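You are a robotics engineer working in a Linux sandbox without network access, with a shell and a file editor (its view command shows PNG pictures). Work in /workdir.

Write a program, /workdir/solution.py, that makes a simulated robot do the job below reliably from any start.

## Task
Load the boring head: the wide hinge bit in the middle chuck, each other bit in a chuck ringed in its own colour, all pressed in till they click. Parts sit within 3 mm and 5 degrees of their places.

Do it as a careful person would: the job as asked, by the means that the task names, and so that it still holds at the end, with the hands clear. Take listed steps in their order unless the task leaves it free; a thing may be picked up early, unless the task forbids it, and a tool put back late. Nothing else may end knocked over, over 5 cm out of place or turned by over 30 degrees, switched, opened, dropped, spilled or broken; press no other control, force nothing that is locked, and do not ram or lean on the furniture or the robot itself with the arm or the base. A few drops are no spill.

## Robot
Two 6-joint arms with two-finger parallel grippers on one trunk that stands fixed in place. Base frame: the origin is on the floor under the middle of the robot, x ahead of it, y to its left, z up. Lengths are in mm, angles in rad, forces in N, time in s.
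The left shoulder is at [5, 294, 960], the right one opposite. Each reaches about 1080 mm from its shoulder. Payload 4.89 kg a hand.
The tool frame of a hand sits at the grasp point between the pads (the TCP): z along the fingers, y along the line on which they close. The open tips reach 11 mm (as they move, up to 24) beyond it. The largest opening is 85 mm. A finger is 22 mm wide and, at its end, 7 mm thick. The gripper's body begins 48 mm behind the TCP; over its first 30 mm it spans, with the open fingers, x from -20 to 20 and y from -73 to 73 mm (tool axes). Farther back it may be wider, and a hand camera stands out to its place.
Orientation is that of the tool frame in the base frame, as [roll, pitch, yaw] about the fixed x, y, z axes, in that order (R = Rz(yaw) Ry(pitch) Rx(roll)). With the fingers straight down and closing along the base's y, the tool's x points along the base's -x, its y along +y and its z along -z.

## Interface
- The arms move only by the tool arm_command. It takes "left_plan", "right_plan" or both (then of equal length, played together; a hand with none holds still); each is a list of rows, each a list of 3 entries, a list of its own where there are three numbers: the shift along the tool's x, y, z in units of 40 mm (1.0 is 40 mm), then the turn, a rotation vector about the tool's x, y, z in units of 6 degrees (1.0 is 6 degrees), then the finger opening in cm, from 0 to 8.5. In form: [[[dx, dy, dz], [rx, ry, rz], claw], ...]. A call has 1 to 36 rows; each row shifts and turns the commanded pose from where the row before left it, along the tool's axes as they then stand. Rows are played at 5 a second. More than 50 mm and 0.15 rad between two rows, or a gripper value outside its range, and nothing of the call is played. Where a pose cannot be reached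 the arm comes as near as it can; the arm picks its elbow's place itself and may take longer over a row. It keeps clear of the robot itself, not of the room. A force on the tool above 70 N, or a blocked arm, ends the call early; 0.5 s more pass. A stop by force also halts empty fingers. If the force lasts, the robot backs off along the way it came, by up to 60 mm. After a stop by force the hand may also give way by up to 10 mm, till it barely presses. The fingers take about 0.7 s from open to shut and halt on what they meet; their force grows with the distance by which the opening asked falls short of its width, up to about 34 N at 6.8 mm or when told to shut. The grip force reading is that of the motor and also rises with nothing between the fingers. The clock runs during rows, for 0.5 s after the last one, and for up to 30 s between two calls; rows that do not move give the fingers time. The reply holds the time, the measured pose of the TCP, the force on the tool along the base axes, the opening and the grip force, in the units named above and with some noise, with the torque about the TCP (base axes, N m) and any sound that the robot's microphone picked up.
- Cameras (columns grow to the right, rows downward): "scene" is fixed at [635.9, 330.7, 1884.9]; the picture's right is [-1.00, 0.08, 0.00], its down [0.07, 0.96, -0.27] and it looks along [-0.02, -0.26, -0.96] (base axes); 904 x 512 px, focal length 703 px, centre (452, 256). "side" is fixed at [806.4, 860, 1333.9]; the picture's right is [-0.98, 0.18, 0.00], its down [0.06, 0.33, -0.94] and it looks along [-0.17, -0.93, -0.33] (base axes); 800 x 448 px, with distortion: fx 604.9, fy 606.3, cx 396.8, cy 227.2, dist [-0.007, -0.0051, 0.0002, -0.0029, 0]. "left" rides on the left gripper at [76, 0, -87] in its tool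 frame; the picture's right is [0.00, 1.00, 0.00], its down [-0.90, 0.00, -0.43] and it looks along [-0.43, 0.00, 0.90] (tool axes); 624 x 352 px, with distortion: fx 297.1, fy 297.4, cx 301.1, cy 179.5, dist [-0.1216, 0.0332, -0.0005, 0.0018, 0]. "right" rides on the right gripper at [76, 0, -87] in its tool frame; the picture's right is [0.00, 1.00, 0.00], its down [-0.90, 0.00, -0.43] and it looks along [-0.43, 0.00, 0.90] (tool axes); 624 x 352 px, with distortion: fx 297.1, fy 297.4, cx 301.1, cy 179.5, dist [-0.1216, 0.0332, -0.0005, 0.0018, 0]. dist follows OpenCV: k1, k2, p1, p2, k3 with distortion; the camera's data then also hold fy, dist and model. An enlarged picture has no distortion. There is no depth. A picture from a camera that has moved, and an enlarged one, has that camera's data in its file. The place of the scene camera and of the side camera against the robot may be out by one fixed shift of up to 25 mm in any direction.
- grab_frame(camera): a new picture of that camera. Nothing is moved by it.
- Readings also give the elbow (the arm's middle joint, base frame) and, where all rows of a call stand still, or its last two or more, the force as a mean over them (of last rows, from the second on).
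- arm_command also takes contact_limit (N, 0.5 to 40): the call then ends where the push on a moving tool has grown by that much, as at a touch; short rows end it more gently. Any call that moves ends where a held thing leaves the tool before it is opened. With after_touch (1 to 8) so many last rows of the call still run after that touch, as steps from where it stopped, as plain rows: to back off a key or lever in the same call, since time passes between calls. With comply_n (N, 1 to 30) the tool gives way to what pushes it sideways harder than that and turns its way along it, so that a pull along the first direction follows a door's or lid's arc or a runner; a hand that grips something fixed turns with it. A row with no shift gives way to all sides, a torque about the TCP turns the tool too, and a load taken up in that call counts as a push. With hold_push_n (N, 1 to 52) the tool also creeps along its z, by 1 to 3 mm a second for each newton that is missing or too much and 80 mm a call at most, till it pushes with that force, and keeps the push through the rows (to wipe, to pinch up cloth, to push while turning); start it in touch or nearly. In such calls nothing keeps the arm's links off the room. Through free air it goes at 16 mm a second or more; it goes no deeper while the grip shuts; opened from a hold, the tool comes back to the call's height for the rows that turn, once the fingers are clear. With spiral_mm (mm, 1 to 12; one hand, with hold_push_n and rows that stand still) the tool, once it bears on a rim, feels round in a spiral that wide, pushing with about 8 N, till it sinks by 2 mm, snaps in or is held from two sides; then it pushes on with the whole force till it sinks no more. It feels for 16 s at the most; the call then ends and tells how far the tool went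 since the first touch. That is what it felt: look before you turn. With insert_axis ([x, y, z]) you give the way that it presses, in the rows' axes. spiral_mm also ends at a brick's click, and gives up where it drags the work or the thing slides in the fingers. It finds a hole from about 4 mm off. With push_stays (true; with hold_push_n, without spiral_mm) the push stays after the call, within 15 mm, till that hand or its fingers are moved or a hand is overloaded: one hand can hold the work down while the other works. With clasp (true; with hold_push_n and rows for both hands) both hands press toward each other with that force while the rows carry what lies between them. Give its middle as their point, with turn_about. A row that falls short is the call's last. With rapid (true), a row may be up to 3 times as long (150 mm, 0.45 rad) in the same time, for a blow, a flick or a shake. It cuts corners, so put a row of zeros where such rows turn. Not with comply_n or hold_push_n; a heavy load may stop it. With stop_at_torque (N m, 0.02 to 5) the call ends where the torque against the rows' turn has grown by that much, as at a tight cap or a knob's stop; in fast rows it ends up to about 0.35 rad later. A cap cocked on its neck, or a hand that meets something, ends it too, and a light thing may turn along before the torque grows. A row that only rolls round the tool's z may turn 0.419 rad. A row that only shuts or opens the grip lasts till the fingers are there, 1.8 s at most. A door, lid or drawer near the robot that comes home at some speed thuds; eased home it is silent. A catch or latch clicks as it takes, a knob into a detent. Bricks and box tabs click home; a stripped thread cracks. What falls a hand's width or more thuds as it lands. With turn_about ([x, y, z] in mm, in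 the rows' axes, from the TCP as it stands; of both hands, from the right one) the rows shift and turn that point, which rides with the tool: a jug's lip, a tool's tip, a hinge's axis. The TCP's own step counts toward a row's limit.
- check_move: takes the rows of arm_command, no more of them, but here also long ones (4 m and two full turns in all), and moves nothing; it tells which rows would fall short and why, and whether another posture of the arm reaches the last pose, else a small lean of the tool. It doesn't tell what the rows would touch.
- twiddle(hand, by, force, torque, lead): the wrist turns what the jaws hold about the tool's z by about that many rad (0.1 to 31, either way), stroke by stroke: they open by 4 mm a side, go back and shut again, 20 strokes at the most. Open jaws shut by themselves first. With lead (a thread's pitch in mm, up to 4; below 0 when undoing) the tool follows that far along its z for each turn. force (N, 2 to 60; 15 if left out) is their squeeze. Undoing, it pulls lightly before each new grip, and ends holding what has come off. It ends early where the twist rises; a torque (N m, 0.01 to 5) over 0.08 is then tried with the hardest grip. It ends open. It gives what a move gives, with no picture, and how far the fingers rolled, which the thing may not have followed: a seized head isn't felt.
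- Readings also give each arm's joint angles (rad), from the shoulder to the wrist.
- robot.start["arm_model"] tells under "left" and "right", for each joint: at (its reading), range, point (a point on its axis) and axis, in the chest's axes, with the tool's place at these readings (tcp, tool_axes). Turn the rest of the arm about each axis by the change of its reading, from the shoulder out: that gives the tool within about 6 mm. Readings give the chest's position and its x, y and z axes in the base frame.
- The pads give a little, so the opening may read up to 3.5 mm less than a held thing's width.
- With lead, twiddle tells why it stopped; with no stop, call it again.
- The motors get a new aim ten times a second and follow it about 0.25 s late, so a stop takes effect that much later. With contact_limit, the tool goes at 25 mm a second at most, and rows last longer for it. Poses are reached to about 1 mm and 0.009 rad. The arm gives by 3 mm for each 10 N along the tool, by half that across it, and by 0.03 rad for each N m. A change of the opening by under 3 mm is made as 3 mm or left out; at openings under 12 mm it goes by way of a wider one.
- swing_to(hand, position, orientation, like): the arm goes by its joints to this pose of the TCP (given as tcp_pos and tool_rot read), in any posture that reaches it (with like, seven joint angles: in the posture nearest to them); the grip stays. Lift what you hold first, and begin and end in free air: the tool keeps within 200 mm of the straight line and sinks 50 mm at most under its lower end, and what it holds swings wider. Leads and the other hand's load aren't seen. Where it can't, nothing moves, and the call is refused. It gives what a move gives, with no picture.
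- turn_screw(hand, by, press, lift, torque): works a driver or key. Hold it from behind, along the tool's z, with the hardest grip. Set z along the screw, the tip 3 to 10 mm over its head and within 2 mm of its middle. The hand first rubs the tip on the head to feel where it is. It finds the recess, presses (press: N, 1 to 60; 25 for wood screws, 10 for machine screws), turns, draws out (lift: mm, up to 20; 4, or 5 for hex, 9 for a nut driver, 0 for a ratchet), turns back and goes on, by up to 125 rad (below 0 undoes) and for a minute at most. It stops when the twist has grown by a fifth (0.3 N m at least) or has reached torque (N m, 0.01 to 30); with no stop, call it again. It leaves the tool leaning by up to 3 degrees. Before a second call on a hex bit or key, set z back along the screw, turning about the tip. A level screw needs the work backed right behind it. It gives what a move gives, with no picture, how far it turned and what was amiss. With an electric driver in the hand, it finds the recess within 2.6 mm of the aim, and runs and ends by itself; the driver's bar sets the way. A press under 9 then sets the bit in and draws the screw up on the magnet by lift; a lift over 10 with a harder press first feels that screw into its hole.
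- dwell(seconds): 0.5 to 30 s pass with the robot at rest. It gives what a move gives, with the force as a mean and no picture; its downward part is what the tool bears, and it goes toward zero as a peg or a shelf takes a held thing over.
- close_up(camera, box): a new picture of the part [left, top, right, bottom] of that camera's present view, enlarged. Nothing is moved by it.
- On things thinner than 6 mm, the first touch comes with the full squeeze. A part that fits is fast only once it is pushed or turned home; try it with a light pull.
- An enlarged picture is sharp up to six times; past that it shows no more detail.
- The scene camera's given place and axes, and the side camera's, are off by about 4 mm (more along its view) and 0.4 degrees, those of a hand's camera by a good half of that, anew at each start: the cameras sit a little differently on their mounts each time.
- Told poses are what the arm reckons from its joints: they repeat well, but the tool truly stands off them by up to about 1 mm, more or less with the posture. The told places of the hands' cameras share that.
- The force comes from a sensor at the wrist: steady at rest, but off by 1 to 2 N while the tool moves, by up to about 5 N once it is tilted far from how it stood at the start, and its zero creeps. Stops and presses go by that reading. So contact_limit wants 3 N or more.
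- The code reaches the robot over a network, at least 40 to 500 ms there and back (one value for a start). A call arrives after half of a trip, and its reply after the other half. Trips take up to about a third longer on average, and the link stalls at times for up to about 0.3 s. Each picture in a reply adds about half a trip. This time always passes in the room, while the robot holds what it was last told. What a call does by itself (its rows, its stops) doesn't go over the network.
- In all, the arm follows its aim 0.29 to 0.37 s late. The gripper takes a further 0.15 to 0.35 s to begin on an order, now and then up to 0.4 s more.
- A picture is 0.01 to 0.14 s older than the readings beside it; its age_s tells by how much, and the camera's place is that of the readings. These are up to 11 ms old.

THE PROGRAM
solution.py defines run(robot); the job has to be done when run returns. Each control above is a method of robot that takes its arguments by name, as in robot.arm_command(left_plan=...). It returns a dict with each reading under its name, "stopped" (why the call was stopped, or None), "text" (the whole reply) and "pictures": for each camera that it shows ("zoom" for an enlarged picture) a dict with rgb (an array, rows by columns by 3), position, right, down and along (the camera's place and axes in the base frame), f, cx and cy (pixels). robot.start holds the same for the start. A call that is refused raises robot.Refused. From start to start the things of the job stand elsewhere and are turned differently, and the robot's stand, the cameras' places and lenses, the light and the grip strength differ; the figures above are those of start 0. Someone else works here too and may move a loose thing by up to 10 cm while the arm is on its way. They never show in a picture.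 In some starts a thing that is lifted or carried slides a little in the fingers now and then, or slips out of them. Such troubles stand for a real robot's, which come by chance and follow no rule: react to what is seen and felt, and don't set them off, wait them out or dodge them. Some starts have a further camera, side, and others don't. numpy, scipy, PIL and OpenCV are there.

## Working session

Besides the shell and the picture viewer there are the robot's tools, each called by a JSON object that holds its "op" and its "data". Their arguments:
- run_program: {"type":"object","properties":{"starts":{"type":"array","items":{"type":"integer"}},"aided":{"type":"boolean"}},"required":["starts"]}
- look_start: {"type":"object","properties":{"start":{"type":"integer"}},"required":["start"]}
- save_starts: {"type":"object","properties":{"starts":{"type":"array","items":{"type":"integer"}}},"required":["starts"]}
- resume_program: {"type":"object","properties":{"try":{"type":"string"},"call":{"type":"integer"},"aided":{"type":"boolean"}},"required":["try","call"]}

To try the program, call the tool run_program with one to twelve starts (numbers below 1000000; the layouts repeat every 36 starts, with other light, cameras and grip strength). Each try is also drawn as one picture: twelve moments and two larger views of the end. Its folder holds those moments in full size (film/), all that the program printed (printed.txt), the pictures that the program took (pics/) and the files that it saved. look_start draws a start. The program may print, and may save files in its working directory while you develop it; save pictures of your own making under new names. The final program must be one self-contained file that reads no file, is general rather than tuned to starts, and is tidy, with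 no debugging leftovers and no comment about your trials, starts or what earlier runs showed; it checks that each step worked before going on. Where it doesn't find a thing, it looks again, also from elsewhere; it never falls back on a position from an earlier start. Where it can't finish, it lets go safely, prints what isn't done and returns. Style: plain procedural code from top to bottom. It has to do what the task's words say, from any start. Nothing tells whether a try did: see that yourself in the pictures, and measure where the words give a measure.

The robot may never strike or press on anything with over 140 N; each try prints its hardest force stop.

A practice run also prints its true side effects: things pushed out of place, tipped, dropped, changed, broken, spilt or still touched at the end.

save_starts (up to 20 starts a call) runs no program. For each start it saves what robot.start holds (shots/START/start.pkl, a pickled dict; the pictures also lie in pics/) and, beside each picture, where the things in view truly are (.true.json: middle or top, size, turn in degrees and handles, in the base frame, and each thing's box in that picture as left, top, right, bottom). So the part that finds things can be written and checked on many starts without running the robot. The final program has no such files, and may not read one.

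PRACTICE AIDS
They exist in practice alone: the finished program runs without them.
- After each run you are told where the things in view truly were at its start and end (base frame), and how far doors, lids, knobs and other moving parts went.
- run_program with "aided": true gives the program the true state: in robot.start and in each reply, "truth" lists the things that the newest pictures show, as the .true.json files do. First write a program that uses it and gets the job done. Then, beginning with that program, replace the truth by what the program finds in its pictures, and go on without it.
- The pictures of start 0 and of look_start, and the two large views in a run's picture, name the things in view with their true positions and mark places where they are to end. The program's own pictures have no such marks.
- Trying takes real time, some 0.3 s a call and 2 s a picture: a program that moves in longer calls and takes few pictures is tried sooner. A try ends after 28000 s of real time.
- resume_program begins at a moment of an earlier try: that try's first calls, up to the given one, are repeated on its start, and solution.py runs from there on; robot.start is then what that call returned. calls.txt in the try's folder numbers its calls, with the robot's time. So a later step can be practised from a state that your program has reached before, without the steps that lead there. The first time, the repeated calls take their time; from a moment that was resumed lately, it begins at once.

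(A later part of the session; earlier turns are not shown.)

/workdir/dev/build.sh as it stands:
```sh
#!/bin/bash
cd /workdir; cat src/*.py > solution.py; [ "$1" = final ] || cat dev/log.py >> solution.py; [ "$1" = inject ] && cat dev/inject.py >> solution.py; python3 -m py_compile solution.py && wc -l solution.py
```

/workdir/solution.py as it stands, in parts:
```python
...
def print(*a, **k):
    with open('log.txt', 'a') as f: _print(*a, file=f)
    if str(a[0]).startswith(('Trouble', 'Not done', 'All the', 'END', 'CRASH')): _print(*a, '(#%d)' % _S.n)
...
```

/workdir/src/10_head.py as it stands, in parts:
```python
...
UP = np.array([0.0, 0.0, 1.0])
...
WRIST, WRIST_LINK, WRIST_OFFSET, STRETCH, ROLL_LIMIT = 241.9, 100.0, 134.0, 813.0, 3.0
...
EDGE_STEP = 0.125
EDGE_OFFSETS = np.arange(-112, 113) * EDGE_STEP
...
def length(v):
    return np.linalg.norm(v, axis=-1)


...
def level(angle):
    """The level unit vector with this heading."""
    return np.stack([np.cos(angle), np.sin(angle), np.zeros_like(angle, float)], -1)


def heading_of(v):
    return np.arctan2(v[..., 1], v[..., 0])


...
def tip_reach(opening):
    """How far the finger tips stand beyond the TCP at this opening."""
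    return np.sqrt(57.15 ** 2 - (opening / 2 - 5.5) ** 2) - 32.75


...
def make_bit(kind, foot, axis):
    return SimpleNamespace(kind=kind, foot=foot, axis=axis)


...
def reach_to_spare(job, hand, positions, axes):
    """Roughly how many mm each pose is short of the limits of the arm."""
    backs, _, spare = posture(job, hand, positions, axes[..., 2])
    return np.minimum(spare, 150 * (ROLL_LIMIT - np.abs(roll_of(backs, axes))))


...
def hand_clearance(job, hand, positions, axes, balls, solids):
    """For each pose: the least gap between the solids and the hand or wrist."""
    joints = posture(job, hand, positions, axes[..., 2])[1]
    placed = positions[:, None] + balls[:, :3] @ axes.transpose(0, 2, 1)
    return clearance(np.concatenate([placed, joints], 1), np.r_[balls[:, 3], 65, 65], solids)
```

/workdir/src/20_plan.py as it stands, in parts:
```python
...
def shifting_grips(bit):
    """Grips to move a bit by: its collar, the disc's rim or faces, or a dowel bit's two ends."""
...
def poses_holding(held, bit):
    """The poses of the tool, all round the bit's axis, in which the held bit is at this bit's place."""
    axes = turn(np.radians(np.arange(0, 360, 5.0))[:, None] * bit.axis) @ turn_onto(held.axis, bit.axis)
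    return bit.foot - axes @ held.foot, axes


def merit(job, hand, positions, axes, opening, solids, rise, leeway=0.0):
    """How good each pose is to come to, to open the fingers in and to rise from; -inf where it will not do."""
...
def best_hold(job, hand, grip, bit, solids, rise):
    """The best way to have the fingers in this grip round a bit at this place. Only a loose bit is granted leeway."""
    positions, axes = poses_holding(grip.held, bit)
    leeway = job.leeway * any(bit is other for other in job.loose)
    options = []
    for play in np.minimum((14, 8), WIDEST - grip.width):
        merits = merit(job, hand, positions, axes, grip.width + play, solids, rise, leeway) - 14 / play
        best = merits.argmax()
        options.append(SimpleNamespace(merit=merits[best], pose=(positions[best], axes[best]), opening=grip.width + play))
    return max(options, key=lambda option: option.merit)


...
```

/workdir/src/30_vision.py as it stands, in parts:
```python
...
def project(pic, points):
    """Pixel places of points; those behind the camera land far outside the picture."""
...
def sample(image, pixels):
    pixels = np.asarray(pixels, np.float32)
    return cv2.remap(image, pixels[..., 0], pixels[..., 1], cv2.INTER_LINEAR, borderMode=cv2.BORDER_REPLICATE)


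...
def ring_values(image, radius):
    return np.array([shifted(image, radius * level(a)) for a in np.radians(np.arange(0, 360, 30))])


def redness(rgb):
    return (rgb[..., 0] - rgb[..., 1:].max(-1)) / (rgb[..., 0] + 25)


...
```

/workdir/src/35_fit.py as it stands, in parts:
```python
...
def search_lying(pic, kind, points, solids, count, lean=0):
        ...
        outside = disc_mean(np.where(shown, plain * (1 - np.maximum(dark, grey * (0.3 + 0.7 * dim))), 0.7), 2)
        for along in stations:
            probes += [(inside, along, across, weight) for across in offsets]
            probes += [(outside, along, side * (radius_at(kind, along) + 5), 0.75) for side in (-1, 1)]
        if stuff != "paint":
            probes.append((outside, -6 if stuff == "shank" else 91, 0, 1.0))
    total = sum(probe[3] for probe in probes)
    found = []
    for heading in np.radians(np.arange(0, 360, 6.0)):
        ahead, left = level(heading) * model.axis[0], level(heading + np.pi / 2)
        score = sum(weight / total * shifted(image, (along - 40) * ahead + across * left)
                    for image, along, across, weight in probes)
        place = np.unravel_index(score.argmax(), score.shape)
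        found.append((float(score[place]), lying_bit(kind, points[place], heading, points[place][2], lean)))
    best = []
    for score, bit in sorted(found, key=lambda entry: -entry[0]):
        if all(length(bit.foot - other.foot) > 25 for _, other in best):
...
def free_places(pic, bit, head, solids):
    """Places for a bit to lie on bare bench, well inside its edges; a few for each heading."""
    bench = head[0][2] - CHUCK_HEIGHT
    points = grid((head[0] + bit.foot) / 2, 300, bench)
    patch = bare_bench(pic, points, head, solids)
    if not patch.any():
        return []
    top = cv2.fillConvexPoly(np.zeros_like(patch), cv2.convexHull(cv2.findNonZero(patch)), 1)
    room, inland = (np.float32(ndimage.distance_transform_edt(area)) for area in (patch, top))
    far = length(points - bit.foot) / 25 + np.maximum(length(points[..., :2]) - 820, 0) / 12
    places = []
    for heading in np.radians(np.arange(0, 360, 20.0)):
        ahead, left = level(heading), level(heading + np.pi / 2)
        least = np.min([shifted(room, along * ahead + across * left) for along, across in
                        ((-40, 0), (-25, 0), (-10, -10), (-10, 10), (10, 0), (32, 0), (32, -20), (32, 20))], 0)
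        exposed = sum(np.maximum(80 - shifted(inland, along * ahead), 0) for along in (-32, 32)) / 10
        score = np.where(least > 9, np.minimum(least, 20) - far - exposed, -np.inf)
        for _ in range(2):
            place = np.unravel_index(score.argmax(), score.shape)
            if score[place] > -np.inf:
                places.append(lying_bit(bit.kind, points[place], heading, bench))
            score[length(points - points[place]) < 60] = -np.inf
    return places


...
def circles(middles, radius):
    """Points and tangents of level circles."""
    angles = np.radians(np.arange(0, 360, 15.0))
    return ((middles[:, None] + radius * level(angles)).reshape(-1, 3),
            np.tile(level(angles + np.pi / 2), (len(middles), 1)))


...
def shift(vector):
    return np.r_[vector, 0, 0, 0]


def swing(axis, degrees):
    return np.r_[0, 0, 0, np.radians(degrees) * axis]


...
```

```bash
cd /workdir && cat src/50_move.py; cat dev/log.py; cat dev/t9.py
```

```text
# ---------------------------------------------------------------- moving

def pose_of(job, hand):
    return np.array(job.now[hand + "_tcp_pos"]), Rotation.from_euler("xyz", job.now[hand + "_tool_rot"]).as_matrix()


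def raised(pose, rise):
    return pose[0] + rise * UP, pose[1]


def backed(pose, back):
    return pose[0] - back * pose[1][:, 2], pose[1]


def in_room(held, pose):
    return make_bit(held.kind, pose[0] + pose[1] @ held.foot, pose[1] @ held.axis)


def in_tool(bit, pose):
    return make_bit(bit.kind, pose[1].T @ (bit.foot - pose[0]), pose[1].T @ bit.axis)


def play(job, poses, rest=1, **options):
    """Move the working hand through these poses, a row for each, and let it rest for some more rows."""
    rows, (position, axes) = [], pose_of(job, job.hand)
    for next_position, next_axes in poses:
        rows.append((axes.T @ (next_position - position) / 40,
                     np.degrees(Rotation.from_matrix(axes.T @ next_axes).as_rotvec()) / 6))
        position, axes = next_position, next_axes
    rows += [(np.zeros(3), np.zeros(3))] * rest
    plan = [[step.tolist(), twist.tolist(), job.openings[job.hand] / 10] for step, twist in rows]
    for first in range(0, len(plan), 36):
        job.now = job.robot.arm_command(**{job.hand + "_plan": plan[first:first + 36]}, **options)
        job.clicked = job.clicked or "snap" in job.now["text"]
        if job.now["stopped"]:
            break
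    return job.now["stopped"]


def glide(job, goal, step, **options):
    return play(job, line(pose_of(job, job.hand), goal, step), **options)


def nudge(job, steps, **options):
    position, axes = pose_of(job, job.hand)
    return play(job, [(position + shifted_by, axes) for shifted_by in np.cumsum(steps, 0)], **options)


def set_fingers(job, opening):
    job.openings[job.hand] = float(opening)
    play(job, [], rest=4)


def finger_gap(job):
    return job.now[job.hand + "_gripper_width"]


def check_grip(job):
    if job.grip and finger_gap(job) < 3:
        job.grip = None
        raise RuntimeError("the bit is not in the fingers")


def force_on(job):
    return np.array(job.now[job.hand + "_force"])


def zero_force(job):
    play(job, [], rest=3)
    job.idle_force = force_on(job)


def bear_down(job, lowest, firmest):
    """Lower the hand in short steps, giving way sideways, till a click, this height or this force; then ease off."""
    aim = pose_of(job, job.hand)[0]
    for _ in range(20):
        position, axes = pose_of(job, job.hand)
        push = force_on(job) - job.idle_force
        if job.clicked or push[2] > firmest or position[2] < lowest + 1:
            break
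        step = 0.3 * np.clip(push, -5, 5) * (1, 1, 0) - min(3.5, position[2] - lowest) * UP
        stopped = play(job, [(position + step, axes)], rest=3)
        aim = pose_of(job, job.hand)[0] if stopped else aim + step
        check_grip(job)
    position, axes = pose_of(job, job.hand)
    glide(job, (2 * position - aim, axes), 6)


def travel(job, goal, slide=0.0):
    """Take the working hand, with what it holds, to a pose by a way that is clear of the known things."""
    balls = np.vstack([hand_balls(finger_gap(job)), hand_balls(job.openings[job.hand] or finger_gap(job))]
                      + ([held_balls(job.grip.held, slide)] if job.grip else []))
    for _ in range(2):
        path = route(job, job.hand, pose_of(job, job.hand), goal, balls, known_solids(job))
        if path is None:
            raise RuntimeError("no clear way for the hand")
        stopped = play(job, path, rest=0)
        check_grip(job)
        if stopped:
            raise RuntimeError("the hand was stopped on its way: " + stopped)
        if length(pose_of(job, job.hand)[0] - goal[0]) < 5:
            return
    raise RuntimeError("the hand did not get where it was sent")


def park(job):
    if length(pose_of(job, job.hand)[0] - job.homes[job.hand][0]) > 10:
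        travel(job, job.homes[job.hand])


def use_hand(job, hand):
    if hand != job.hand:
        park(job)
        job.hand = hand


# ---------------------------------------------------------------- looking

def moved_camera(pic, position, axes):
    return dict(pic, position=position + axes @ pic["position"],
                **{name: axes @ pic[name] for name in ("right", "down", "along")})


def look(job, camera, points=None, margin=0.0):
    """A new picture, with the camera's place put right: the whole view, or enlarged round some points."""
    view, offset = job.cameras[camera], job.offsets[camera]
    if camera in HANDS:
        pose = pose_of(job, camera)
        view, offset = moved_camera(view, *pose), pose[1] @ offset
    if points is None:
        pic = job.robot.grab_frame(camera=camera)["pictures"][camera]
    else:
        size = np.array(view["rgb"].shape[1::-1])
        pixels = project(view, points[:, None] - offset + margin * np.vstack([np.eye(3), -np.eye(3)])).reshape(-1, 2)
        half = size * np.clip((np.ptp(pixels, axis=0) / size).max() / 2, 1 / 11, 0.49)
        centre = np.clip((pixels.min(0) + pixels.max(0)) / 2, half, size - half)
        box = np.round(np.r_[centre - half, centre + half]).astype(int).tolist()
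        pic = job.robot.close_up(camera=camera, box=box)["pictures"]["zoom"]
    return dict(pic, position=pic["position"] + offset)


def viewpoints(job, hand, point, distance):
    """Poses from which a hand's camera sees a point from above, the best first and each from elsewhere."""
    poses = [poses_holding(make_bit("red", np.array([-10.0, 0, distance]), make_grip("red", 50, slant, 0).held.axis),
                           make_bit("red", point, UP)) for slant in (5, 15, 30, 45)]
    positions, axes = (np.concatenate(part) for part in zip(*poses))
    merits = merit(job, hand, positions, axes, WIDEST, known_solids(job), 20)
    chosen = []
    for index in np.argsort(-merits):
        if merits[index] > -np.inf and all(length(positions[index] - other[0]) > 70 for other in chosen):
            chosen.append((positions[index], axes[index]))
    return chosen[:3]


# ======== practice logging (not part of the final program)
import time as _time, pickle as _pickle, traceback as _tb
np.set_printoptions(suppress=True, precision=1, linewidth=220)
_S = SimpleNamespace(job=None, truth=[], n=0, t0=_time.time())
_print = print
def print(*a, **k):
    with open('log.txt', 'a') as f: _print(*a, file=f)
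    if str(a[0]).startswith(('Trouble', 'Not done', 'All the', 'END', 'CRASH')): _print(*a, '(#%d)' % _S.n)
def _desc(R): return 'az%.0f/t%.0f' % (np.degrees(heading_of(R[:, 2])), np.degrees(np.arccos(np.clip(-R[2, 2], -1, 1))))
def _wrap(name, after=None, before=None):
    f = globals()[name]
    def g(*a, **k):
        if before: before(*a, **k)
        r = f(*a, **k)
        if after: after(r, *a, **k)
        return r
    globals()[name] = g
class _Robot:
    def __init__(s, r): s.r = r; s.start = r.start; s.Refused = r.Refused
    def __getattr__(s, n):
        f = getattr(s.r, n)
        def g(**k):
            r = f(**k); _S.n += 1
            if r.get('truth'): _S.truth = r['truth']
            return r
        return g
def _near(c):
    T = [t for t in _S.truth if 'bit' in t['name'] and 'block' not in t['name']]
    if not T: return ''
    t = min(T, key=lambda t: length(c - t['centre']))
    return 'TRUTH %s err %s tilt %s' % (t['name'][:5], c - t['centre'], t['tilt'])
def _dump(job):
    d = {k: v for k, v in job.__dict__.items() if k not in ('robot', 'now', 'cameras')}
    d['cameras'] = {c: dict(p, rgb=p['rgb'].shape) for c, p in job.cameras.items()}
    _pickle.dump(d, open('j%03d.pkl' % _S.n, 'wb'))
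def _load(robot, run, n):
    import glob
    d = _pickle.load(open(glob.glob('/workdir/runs/%s/j%03d.pkl' % (run, n))[0], 'rb')); _S.n = n
    d['cameras'] = {c: dict(p, rgb=np.zeros(p['rgb'], 'u1')) for c, p in d['cameras'].items()}
    return SimpleNamespace(robot=_Robot(robot), now=robot.start, **d)
def _play(r, job, poses, rest=1, **o):
    _dump(job)
    h = job.hand; p, R = pose_of(job, h); n = job.now
    extra = ' | '.join(l for l in n['text'].split('\n') if not l.startswith(('chest', 'left_', 'right_', 'time_s', 'left joints', 'right joints')))
    print('   #%d t%.0f %s rows %d at %s %s err %s F %s w %.1f/%.0f %s %s' % (_S.n, n['time_s'], h[0], len(poses), p, _desc(R), (p - poses[-1][0]) if poses else '', np.array(n[h + '_force']), n[h + '_gripper_width'], n[h + '_finger_force'], ','.join(o), extra.replace('; the commanded pose is now the measured one', '').replace('; the commanded pose now lies on the row\'s line, as far along as the tool got', '')), flush=True)
def _look(r, job, camera, *a, **k):
    r['n'] = _S.n; _dump(job)
    _pickle.dump(dict(r, rgb=cv2.imencode('.png', r['rgb'])[1], truth=_S.truth, pose=pose_of(job, job.hand), hand=job.hand, gap=finger_gap(job)), open('p%03d.pkl' % _S.n, 'wb'))
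def _save(pic, pts, tag, old=None):
    im = pic['rgb'].copy()
    for P, col in ((old, (0, 120, 255)), (pts, (0, 255, 0))):
        if P is not None:
            for u in project(pic, P):
                if np.abs(u).max() < 5000: cv2.circle(im, np.round(u * 16).astype(int).tolist(), 10, col, -1, cv2.LINE_AA, 4)
    cv2.putText(im, '%d %s' % (pic['n'], tag), (3, 14), 0, .5, (255, 0, 255), 1, cv2.LINE_AA)
    cv2.imwrite('f%03d.jpg' % pic['n'], im[..., ::-1])
def _fit_bit(r, pic, bit, twists, solids, *k):
    b, sh = r; pics = [pic]; e = pics[0]['position']
    _pickle.dump((bit, twists, solids, k, b, sh), open('b%03d.pkl' % pics[0]['n'], 'wb'))
    print('   fit #%d %s share %.2f foot %s moved %s turned %.1f head %.0f slope %.1f %s' % (pics[0]['n'], b.kind, sh, b.foot, b.foot - bit.foot, np.degrees(np.arccos(min(1, b.axis @ bit.axis))), np.degrees(heading_of(b.axis)), np.degrees(np.arcsin(np.clip(b.axis[2],-1,1))), _near(b.foot + 39.3 * b.axis)))
    if _S.__dict__.get('best', (0, 0))[0] == pic['n'] and _S.best[1] > sh: return
    _S.best = pic['n'], sh
    _save(pics[0], bit_outline(b.kind, b.foot, b.axis, e)[0], '%s %.2f' % (b.kind, sh), bit_outline(b.kind, bit.foot, bit.axis, e)[0][::4])
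def _fit_head(r, pic, *a):
    pics = [pic]
    print('   head #%d' % pics[0]['n'], r[0][0], '%.2f share %.2f' % (np.degrees(r[0][1]), r[1]))
    _save(pics[0], circles(row_of(*r[0], 7, 32), BORE)[0], 'head %.2f' % r[1])
def _plan(r, job, bit, *a):
    if r and bit.__dict__.get('kind') and (len(a) and not _S.__dict__.get('quiet')):
        print('PLAN %s w%.0f axis %s pick %s %.1f total %.1f' % (r.hand, r.grip.width, r.grip.held.axis, _desc(r.pick.pose[1]), r.pick.merit, r.merit), 'to %s h%.0f' % (r.target.foot, np.degrees(heading_of(r.target.axis))) if hasattr(r, 'target') else '')
def _quiet(*a): _S.quiet = True
def _loud(r, *a): _S.quiet = False; _plan(r, *a)
_wrap('play', _play); _wrap('look', _look); _wrap('fit_bit', _fit_bit); _wrap('fit_head', _fit_head)
_wrap('plan_loading', _plan); _wrap('plan_shifting', _loud, _quiet)
_wrap('fit_fingers', lambda r, pic, pose, w: print('   fingers #%d' % pic['n'], pose[1].T @ (pose[0] - r[0]), '%.2f' % r[1]))
_wrap('survey_head', lambda r, job: print('HEAD', job.head, job.rings, job.offsets))
_wrap('survey_rack', lambda r, job: print('RACK', job.rack, [(b.kind, b.foot) for b in job.loose]))
_wrap('fit_rack', lambda r, pic, rack, filled: (print('   rack #%d' % pic['n'], r[0][0], '%.2f share %.2f' % (np.degrees(r[0][1]), r[1]), ''.join('x' if f else 'o' for f in filled), [t['centre'] for t in _S.truth if 'block' in t['name']]), _save(pic, circles(row_of(*r[0], 7, 46), BORE)[0], 'rack %.2f' % r[1])))
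_wrap('load', before=lambda job, c: print('LOAD', c, 'call', _S.n, 'real %.0f' % (_time.time() - _S.t0)))
_wrap('search_lying', lambda r, *a: print('   lying', [(round(s, 2), b.foot) for s, b in r]))
_run = run
def run(robot):
    try: _run(_Robot(robot))
    except Exception: print('CRASH', _tb.format_exc())
    print('END calls', _S.n, 'real %.0f' % (_time.time() - _S.t0))
__name__='x'; exec(open('/workdir/dev/t8.py').read())
ims=[]
for s in (map(int,sys.argv[1:]) if sys.argv[1:] else range(36)):
    job=world(s); t=time.time()
    for i,c in [(0,6),(1,5),(2,4),(3,2),(5,1),(4,0)]:
        b=job.loose[i]; st=seat_of(job,b.kind,c); b.foot,b.axis=st.foot,st.axis
    b=job.loose[6]; O=loading_options(job,b,3); p=plan_loading(job,b,O,known_solids(job,b))
    pic=L(f'shots/{s}/start.pkl')['pictures']['scene']; pic=dict(pic,position=pic['position']+np.r_[C[s][2][:2],0])
    T=free_places(pic,b,job.head,known_solids(job,b)); t1=time.time()-t
    q=plan_shifting(job,b,O,T)
    im=pic['rgb'].copy()
    for x in T: cv2.line(im,*[project(pic,x.foot+k*x.axis).astype(int).tolist() for k in (0,78)],(0,0,255),1)
    msg='direct %.1f'%p.merit if p else 'direct none'
    if q:
        draw(pic,bit_outline('hinge',q.target.foot,q.target.axis,pic['position'])[0][::2],im=im); l=plan_loading(job,q.target,O,known_solids(job,b))
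        msg+=' | %s w%d b%d flip%d pick %s %.1f o%d place %s %.1f h %.0f->%.0f load %s'%(q.hand,q.grip.width,0,q.grip.held.axis[0]>0,desc(q.pick.pose[1]),q.pick.merit,q.pick.opening,desc(q.place.pose[1]),q.place.merit,np.degrees(heading_of(b.axis)),np.degrees(heading_of(q.target.axis)),l and '%s%d %.1f'%(l.hand,np.degrees(np.arccos(-l.grip.held.axis[2])),l.merit))
    else: msg+=' | NO SHIFT'
    print(s,len(T),msg,'t %.1f %.1f'%(t1,time.time()-t),flush=True)
    u=project(pic,job.head[0]/2+b.foot/2).astype(int); im=np.pad(im,((200,200),(200,200),(0,0))); ims.append(label(im[u[1]+40:u[1]+360,u[0]+40:u[0]+360],str(s)))
sheet(ims,6,'dev/m.jpg')
```

```bash
cd /workdir && dev/build.sh && (timeout 560 python3 dev/t9.py $(seq 0 17) > dev/t9_a2.txt 2>&1 & timeout 560 python3 dev/t9.py $(seq 18 35) > dev/t9_b2.txt 2>&1; wait); cat dev/t9_a2.txt dev/t9_b2.txt | cut -c1-190
```

```text
1459 solution.py
0 36 direct none | left w12 b0 flip1 pick -67/27 -4.5 o26 place 46/34 -4.0 h -135->120 load left40 -10.0 t 1.1 8.1
1 36 direct -9.4 | left w35 b0 flip1 pick -54/9 -2.7 o49 place 0/9 -2.8 h 131->180 load right40 -8.8 t 1.1 8.5
2 36 direct -11.5 | left w35 b0 flip1 pick -15/9 -3.3 o49 place -26/9 -2.9 h 156->160 load right50 -9.0 t 1.1 8.0
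3 36 direct none | left w12 b0 flip1 pick -57/11 -3.5 o26 place 83/13 -2.9 h -57->120 load left40 -9.3 t 1.0 7.2
4 36 direct -13.9 | left w12 b0 flip1 pick -24/15 -3.3 o26 place -39/14 -3.0 h 22->-80 load right40 -8.0 t 0.9 10.0
5 36 direct none | left w12 b0 flip1 pick -21/12 -3.4 o26 place 27/18 -2.9 h 5->80 load left40 -10.2 t 0.9 8.7
6 36 direct -12.9 | left w12 b0 flip1 pick 20/12 -2.9 o26 place 59/11 -2.6 h 49->80 load left40 -9.1 t 1.0 8.3
7 36 direct -17.1 | left w35 b0 flip1 pick -79/6 -4.3 o49 place 79/8 -4.0 h -66->120 load left40 -9.2 t 1.0 7.1
8 36 direct none | left w12 b0 flip1 pick -64/23 -3.6 o26 place -59/11 -2.8 h 0->-80 load right50 -9.4 t 0.9 7.3
9 36 direct none | left w12 b0 flip1 pick -114/16 -12.7 o26 place 62/20 -3.8 h -64->120 load left40 -9.4 t 1.0 7.4
10 36 direct -10.0 | left w12 b0 flip1 pick 46/11 -2.8 o26 place 39/14 -2.7 h 54->80 load left40 -9.1 t 1.2 10.7
11 36 direct none | left w12 b0 flip1 pick -75/21 -3.4 o26 place -59/11 -2.7 h -15->-80 load right50 -9.5 t 1.2 10.1
12 36 direct none | left w12 b0 flip1 pick -80/28 -3.9 o26 place 43/19 -3.0 h -149->100 load left40 -9.4 t 1.4 10.2
13 36 direct none | right w12 b0 flip1 pick -6/22 -5.3 o26 place -59/11 -2.7 h 57->-80 load right40 -8.1 t 1.1 9.2
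14 36 direct -9.6 | left w12 b0 flip1 pick -160/12 -3.4 o26 place 27/18 -2.9 h 170->80 load left40 -9.7 t 1.4 8.9
15 36 direct -9.2 | left w12 b0 flip1 pick 70/17 -3.0 o26 place 43/19 -3.0 h 121->100 load left40 -9.5 t 1.2 9.3
16 36 direct none | left w12 b0 flip1 pick -71/30 -4.1 o26 place 39/14 -2.8 h -143->80 load left40 -9.4 t 1.4 11.6
17 36 direct none | left w12 b0 flip1 pick -36/18 -3.0 o26 place -69/17 -2.9 h -92->-120 load left40 -9.7 t 1.3 11.0
18 36 direct -12.3 | left w35 b0 flip1 pick -5/9 -3.2 o49 place 69/9 -3.4 h -174->-120 load left50 -10.0 t 1.1 8.9
19 36 direct none | left w12 b0 flip1 pick -118/12 -3.0 o26 place -27/18 -3.2 h -146->-80 load right40 -8.1 t 1.1 9.3
20 36 direct none | left w12 b0 flip1 pick -105/13 -4.6 o26 place -60/21 -3.2 h -73->-120 load left50 -9.9 t 1.0 7.1
21 36 direct none | left w35 b0 flip1 pick -6/9 -2.8 o49 place -69/9 -3.4 h 179->120 load left40 -9.3 t 1.0 9.1
22 36 direct -15.0 | left w12 b0 flip1 pick -20/18 -3.1 o26 place 43/19 -3.1 h 34->100 load left40 -9.6 t 0.9 7.4
23 36 direct none | left w12 b0 flip1 pick 16/12 -2.9 o26 place -158/12 -3.3 h 43->180 load right40 -8.6 t 0.9 8.8
24 36 direct -15.5 | left w12 b0 flip1 pick -135/12 -3.3 o26 place 39/14 -2.8 h -166->80 load left50 -10.0 t 1.1 9.9
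25 36 direct none | left w12 b0 flip1 pick -80/19 -3.7 o26 place 54/15 -2.9 h -136->100 load left40 -9.8 t 1.1 8.3
26 36 direct none | left w12 b0 flip1 pick 2/15 -2.9 o26 place 165/12 -3.7 h 48->140 load right40 -8.6 t 0.9 7.0
27 36 direct none | left w12 b0 flip1 pick -100/15 -3.0 o26 place -27/18 -3.2 h -145->-80 load right40 -8.1 t 1.3 10.3
28 36 direct none | left w12 b0 flip1 pick -1/25 -3.4 o26 place 31/28 -3.5 h 65->100 load left40 -11.5 t 1.1 8.0
29 36 direct -14.7 | left w12 b0 flip1 pick -128/14 -3.2 o26 place -123/19 -3.7 h -167->180 load right40 -8.7 t 1.4 12.6
30 36 direct none | left w12 b0 flip1 pick -43/11 -3.6 o26 place -83/13 -2.6 h -48->-120 load right40 -8.5 t 1.2 7.5
31 36 direct none | left w12 b0 flip1 pick -26/22 -3.3 o26 place -27/17 -3.7 h 36->-80 load right40 -8.1 t 1.2 10.7
32 36 direct none | left w12 b0 flip1 pick 6/11 -3.0 o26 place 54/15 -2.8 h 18->100 load left40 -9.3 t 1.1 11.3
33 36 direct none | left w12 b0 flip1 pick -62/22 -3.9 o26 place 39/14 -2.7 h 1->80 load left40 -9.6 t 1.1 12.1
34 36 direct -9.3 | left w35 b0 flip1 pick -47/9 -2.9 o49 place -41/10 -3.9 h 126->120 load left40 -9.3 t 1.3 8.5
35 36 direct none | left w12 b0 flip1 pick -79/18 -2.8 o26 place 105/13 -3.5 h -132->140 load right50 -9.5 t 1.3 11.5
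```

```bash
cd /workdir && python3 - <<'E'
import re
p='src/30_vision.py'; s=open(p).read()
print(repr(s[-120:]))
p='src/35_fit.py'; s=open(p).read()
print(repr(s[:60]))
E
dev/build.sh final; awk 'length>124{print FILENAME": "FNR": "length}' solution.py; python3 -m pyflakes solution.py 2>&1 | head; python3 - <<'E'
import re,ast
s=open('/workdir/solution.py').read()
t=ast.parse(s)
names=[n.name for n in t.body if isinstance(n,ast.FunctionDef)]
for n in t.body:
    if isinstance(n,ast.Assign):
        for x in ast.walk(n.targets[0]):
            if isinstance(x,ast.Name): names.append(x.id)
print([n for n in names if len(re.findall(r'\b'+n+r'\b',s))<2])
E
```

```text
'ck" for full, tint in zip(bit, red)]\n    return score, (slots[first + SLOTS // 2], heading), kinds[first:first + SLOTS]\n'
'\ndef hidden_from(eye, points, solids):\n    """Which points o'
1372 solution.py
solution.py: 42: 127
solution.py: 157: 127
solution.py: 356: 128
solution.py: 386: 126
solution.py: 595: 126
solution.py: 714: 128
solution.py: 795: 135
solution.py: 1049: 126
solution.py: 1111: 131
solution.py: 1136: 130
solution.py: 1224: 126
python3.13: No module named pyflakes
['run']
```

```bash
cd /workdir && cp -r src dev/src_v39 && awk 'length>120{print FILENAME":"FNR": "$0}' src/*.py
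```

```text
src/10_head.py:42: TAPS = np.array(sorted(((1.45 * (along + across % 2 / 2), 1.25 * across) for along in range(-5, 6) for across in range(-3, 4)),
src/10_head.py:157:     """Whether the bearers hold a bit up, at its foot or on both sides of its collar's middle, and it lies deep in no solid."""
src/10_head.py:172:     normals = level(heading_of(spans) + np.pi / 2 - side * np.arcsin(np.minimum(WRIST_OFFSET / length(spans[:, :2]), 1)))
src/20_plan.py:27:     return [SimpleNamespace(held=make_bit(kind, (aside, 0, tip_reach(width) - depth) - station * axis, axis), width=width)
src/20_plan.py:49:     spare = np.min([reach_to_spare(job, hand, positions + away, axes) for away in (0, rise * UP, -45 * axes[..., 2])], 0)
src/20_plan.py:72:         options.append(SimpleNamespace(merit=merits[best], pose=(positions[best], axes[best]), opening=grip.width + play))
src/20_plan.py:110:     picks = [(hand, grip, best_hold(job, hand, grip, bit, solids, 25)) for hand in HANDS for grip in shifting_grips(bit)]
src/20_plan.py:125:                     best = SimpleNamespace(merit=total, hand=hand, grip=grip, pick=pick, place=place, target=plan.target)
src/20_plan.py:138:     """Poses from one to another that keep the last joint within its range and lead straight a point this far behind the TCP."""
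src/20_plan.py:168:         return np.min(hand_clearance(job, hand, positions, axes, balls, solids) - np.minimum(10, min(ends, 6) - 1 + room / 6))
src/30_vision.py:124:     rounds = sample(np.float32(pic["rgb"]), project(pic, slots[:, None] + 19 * level(np.radians(np.arange(0, 360, 10.0)))))
src/35_fit.py:6:         rim = level(np.radians(np.arange(0, 360, 45.0))) if is_round else np.sign(level(np.radians([45, 135, 225, 315])))
src/35_fit.py:63:     """Over a grid on the bench: the biggest patch that is as warm in colour as the wood round the head, or paler in glare."""
src/35_fit.py:182:             cells = np.clip(np.round((tries @ moves.T + done[-1] * shrinking) / EDGE_STEP).astype(int) + len(EDGE_OFFSETS) // 2,
src/35_fit.py:263:     return "red" if np.sum(redness(sample(np.float32(pic["rgb"]), project(pic, points[None]))) > 0.25) > 0.3 * len(points) else "black"
src/60_job.py:88:     """Find a bit that lies, leans or stands on the bench, the rack or the head. Places that led to nothing count for less."""
src/60_job.py:150:     """See how the bit has slid or turned in the fingers. One view tells its distance badly: if wary, slight turns are left out."""
src/60_job.py:175:     twists = [shift(2 * level(0.0)), shift(2 * level(np.pi / 2)), shift(4 * UP), swing(level(0.0), 2), swing(level(np.pi / 2), 2)]
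src/60_job.py:263:     """Bring the held bit over its chuck and its shank into the bore, as far as the detent. It may jam if it is held askew."""
src/60_job.py:379:                           aims={}, patience=0, leeway=0, cameras=dict(start["pictures"]), homes={}, bases={}, openings={})
```

```bash
cd /workdir && cat dev/sub.py; python3 - <<'E'
def sub(p,a,b):
    p='src/'+p; s=open(p).read(); assert s.count(a)==1,(p,a,s.count(a)); open(p,'w').write(s.replace(a,b))
sub('10_head.py','''TAPS = np.array(sorted(((1.45 * (along + across % 2 / 2), 1.25 * across) for along in range(-5, 6) for across in range(-3, 4)),
                       key=lambda spot: np.hypot(spot[0], 1.6 * spot[1]))[:35])''',
'''LATTICE = [(1.45 * (along + across % 2 / 2), 1.25 * across) for along in range(-5, 6) for across in range(-3, 4)]
TAPS = np.array(sorted(LATTICE, key=lambda spot: np.hypot(spot[0], 1.6 * spot[1]))[:35])''')
sub('10_head.py','''"""Whether the bearers hold a bit up, at its foot or on both sides of its collar's middle, and it lies deep in no solid."""''',
'''"""Whether the bearers hold a bit up, at its foot or on both sides of its collar, and it is deep in no solid."""''')
sub('10_head.py','''    normals = level(heading_of(spans) + np.pi / 2 - side * np.arcsin(np.minimum(WRIST_OFFSET / length(spans[:, :2]), 1)))
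''','''    skews = side * np.arcsin(np.minimum(WRIST_OFFSET / length(spans[:, :2]), 1))
    normals = level(heading_of(spans) + np.pi / 2 - skews)
''')
sub('10_head.py','''def heading_of(v):''','''def compass(count):
    """So many headings, evenly spread."""
    return np.radians(np.arange(count) * 360 / count)


def heading_of(v):''')
sub('20_plan.py','''    return [SimpleNamespace(held=make_bit(kind, (aside, 0, tip_reach(width) - depth) - station * axis, axis), width=width)
''','''    reach = tip_reach(width) - depth
    return [SimpleNamespace(held=make_bit(kind, (aside, 0, reach) - station * axis, axis), width=width)
''')
sub('20_plan.py','''    spare = np.min([reach_to_spare(job, hand, positions + away, axes) for away in (0, rise * UP, -45 * axes[..., 2])], 0)
''','''    stages = positions, positions + rise * UP, positions - 45 * axes[..., 2]
    spare = np.min([reach_to_spare(job, hand, stage, axes) for stage in stages], 0)
''')
sub('20_plan.py','''        merits = merit(job, hand, positions, axes, grip.width + play, solids, rise, leeway) - 14 / play
        best = merits.argmax()
        options.append(SimpleNamespace(merit=merits[best], pose=(positions[best], axes[best]), opening=grip.width + play))
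''','''        opening = grip.width + play
        merits = merit(job, hand, positions, axes, opening, solids, rise, leeway) - 14 / play
        best = merits.argmax()
        options.append(SimpleNamespace(merit=merits[best], pose=(positions[best], axes[best]), opening=opening))
''')
sub('20_plan.py','''    picks = [(hand, grip, best_hold(job, hand, grip, bit, solids, 25)) for hand in HANDS for grip in shifting_grips(bit)]
''','''    picks = [(hand, grip, best_hold(job, hand, grip, bit, solids, 25))
             for hand in HANDS for grip in shifting_grips(bit)]
''')
sub('20_plan.py','''best = SimpleNamespace(merit=total, hand=hand, grip=grip, pick=pick, place=place, target=plan.target)''',
'''best = SimpleNamespace(merit=total, hand=hand, grip=grip, pick=pick, target=plan.target)''')
sub('20_plan.py','''"""Poses from one to another that keep the last joint within its range and lead straight a point this far behind the TCP."""''',
'''"""Poses from one to another that keep the last joint in range. A point this far behind the TCP goes straight."""''')
sub('20_plan.py','''        return np.min(hand_clearance(job, hand, positions, axes, balls, solids) - np.minimum(10, min(ends, 6) - 1 + room / 6))
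''','''        wanted = np.minimum(10, min(ends, 6) - 1 + room / 6)
        return np.min(hand_clearance(job, hand, positions, axes, balls, solids) - wanted)
''')
sub('20_plan.py','np.radians(np.arange(0, 360, 5.0))','compass(72)')
sub('30_vision.py','np.radians(np.arange(0, 360, 10.0))','compass(36)')
sub('30_vision.py','for a in np.radians(np.arange(0, 360, 30))','for a in compass(12)')
sub('35_fit.py','\ndef hidden_from','\n\ndef hidden_from')
sub('35_fit.py','level(np.radians(np.arange(0, 360, 45.0))) if is_round else np.sign(level(np.radians([45, 135, 225, 315])))','level(compass(8)) if is_round else np.sign(level(compass(4) + np.pi / 4))')
sub('35_fit.py','np.radians(np.arange(0, 360, 6.0))','compass(60)')
sub('35_fit.py','np.radians(np.arange(0, 360, 20.0))','compass(18)')
sub('35_fit.py','np.radians(np.arange(0, 360, 15.0))','compass(24)')
sub('35_fit.py','''"""Over a grid on the bench: the biggest patch that is as warm in colour as the wood round the head, or paler in glare."""''',
'''"""Over a grid on the bench: the biggest patch as warm in colour as the wood round the head, or paler in glare."""''')
sub('35_fit.py','''            cells = np.clip(np.round((tries @ moves.T + done[-1] * shrinking) / EDGE_STEP).astype(int) + len(EDGE_OFFSETS) // 2,
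                            0, len(EDGE_OFFSETS) - 1)
''','''            steps = np.round((tries @ moves.T + done[-1] * shrinking) / EDGE_STEP).astype(int)
            cells = np.clip(steps + len(EDGE_OFFSETS) // 2, 0, len(EDGE_OFFSETS) - 1)
''')
sub('35_fit.py','''    return "red" if np.sum(redness(sample(np.float32(pic["rgb"]), project(pic, points[None]))) > 0.25) > 0.3 * len(points) else "black"
''','''    colours = sample(np.float32(pic["rgb"]), project(pic, points[None]))
    return "red" if np.mean(redness(colours) > 0.25) > 0.3 else "black"
''')
sub('60_job.py','''"""Find a bit that lies, leans or stands on the bench, the rack or the head. Places that led to nothing count for less."""''',
'''"""Find a bit that lies, leans or stands on the bench, the rack or the head. Places of misses count for less."""''')
sub('60_job.py','''"""See how the bit has slid or turned in the fingers. One view tells its distance badly: if wary, slight turns are left out."""''',
'''"""See how the bit has slid or turned in the fingers.

    One view tells its distance badly, so if wary, a turn is believed only where it fits much better.
    """''')
sub('60_job.py','''    twists = [shift(2 * level(0.0)), shift(2 * level(np.pi / 2)), shift(4 * UP), swing(level(0.0), 2), swing(level(np.pi / 2), 2)]
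''','''    ahead, left = level(0.0), level(np.pi / 2)
    twists = [shift(2 * ahead), shift(2 * left), shift(4 * UP), swing(ahead, 2), swing(left, 2)]
''')
sub('60_job.py','''"""Bring the held bit over its chuck and its shank into the bore, as far as the detent. It may jam if it is held askew."""''',
'''"""Bring the held bit over its chuck and its shank into the bore, as far as the detent. Held askew, it may jam."""''')
sub('60_job.py','''                           aims={}, patience=0, leeway=0, cameras=dict(start["pictures"]), homes={}, bases={}, openings={})
'''[1:],'''                          aims={}, patience=0, leeway=0, homes={}, bases={}, openings={})
    job.cameras = dict(start["pictures"])
''')
E
grep -n '\.place\b' src/*.py; dev/build.sh final; awk 'length>120{print FILENAME": "FNR": "length}' solution.py; dev/build.sh; sed -i 's/desc(q.place.pose\[1\]),q.place.merit/"-",0/' dev/t9.py; timeout 200 python3 dev/t9.py 0 9 | cut -c1-190
```

```text
def sub(f, *pairs):
    s=open(f).read()
    for a,b in pairs:
        assert s.count(a)==1,(f,a,s.count(a))
        s=s.replace(a,b)
    open(f,'w').write(s)
def between(f,a,b,new):
    s=open(f).read(); i=s.index(a); j=s.index(b,i) if b else len(s)
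    open(f,'w').write(s[:i]+new+s[j:])
1390 solution.py
1477 solution.py
0 36 direct none | left w12 b0 flip1 pick -67/27 -4.5 o26 place - 0.0 h -135->120 load left40 -10.0 t 1.2 9.0
9 36 direct none | left w12 b0 flip1 pick -114/16 -12.7 o26 place - 0.0 h -64->120 load left40 -9.4 t 1.0 7.0
```

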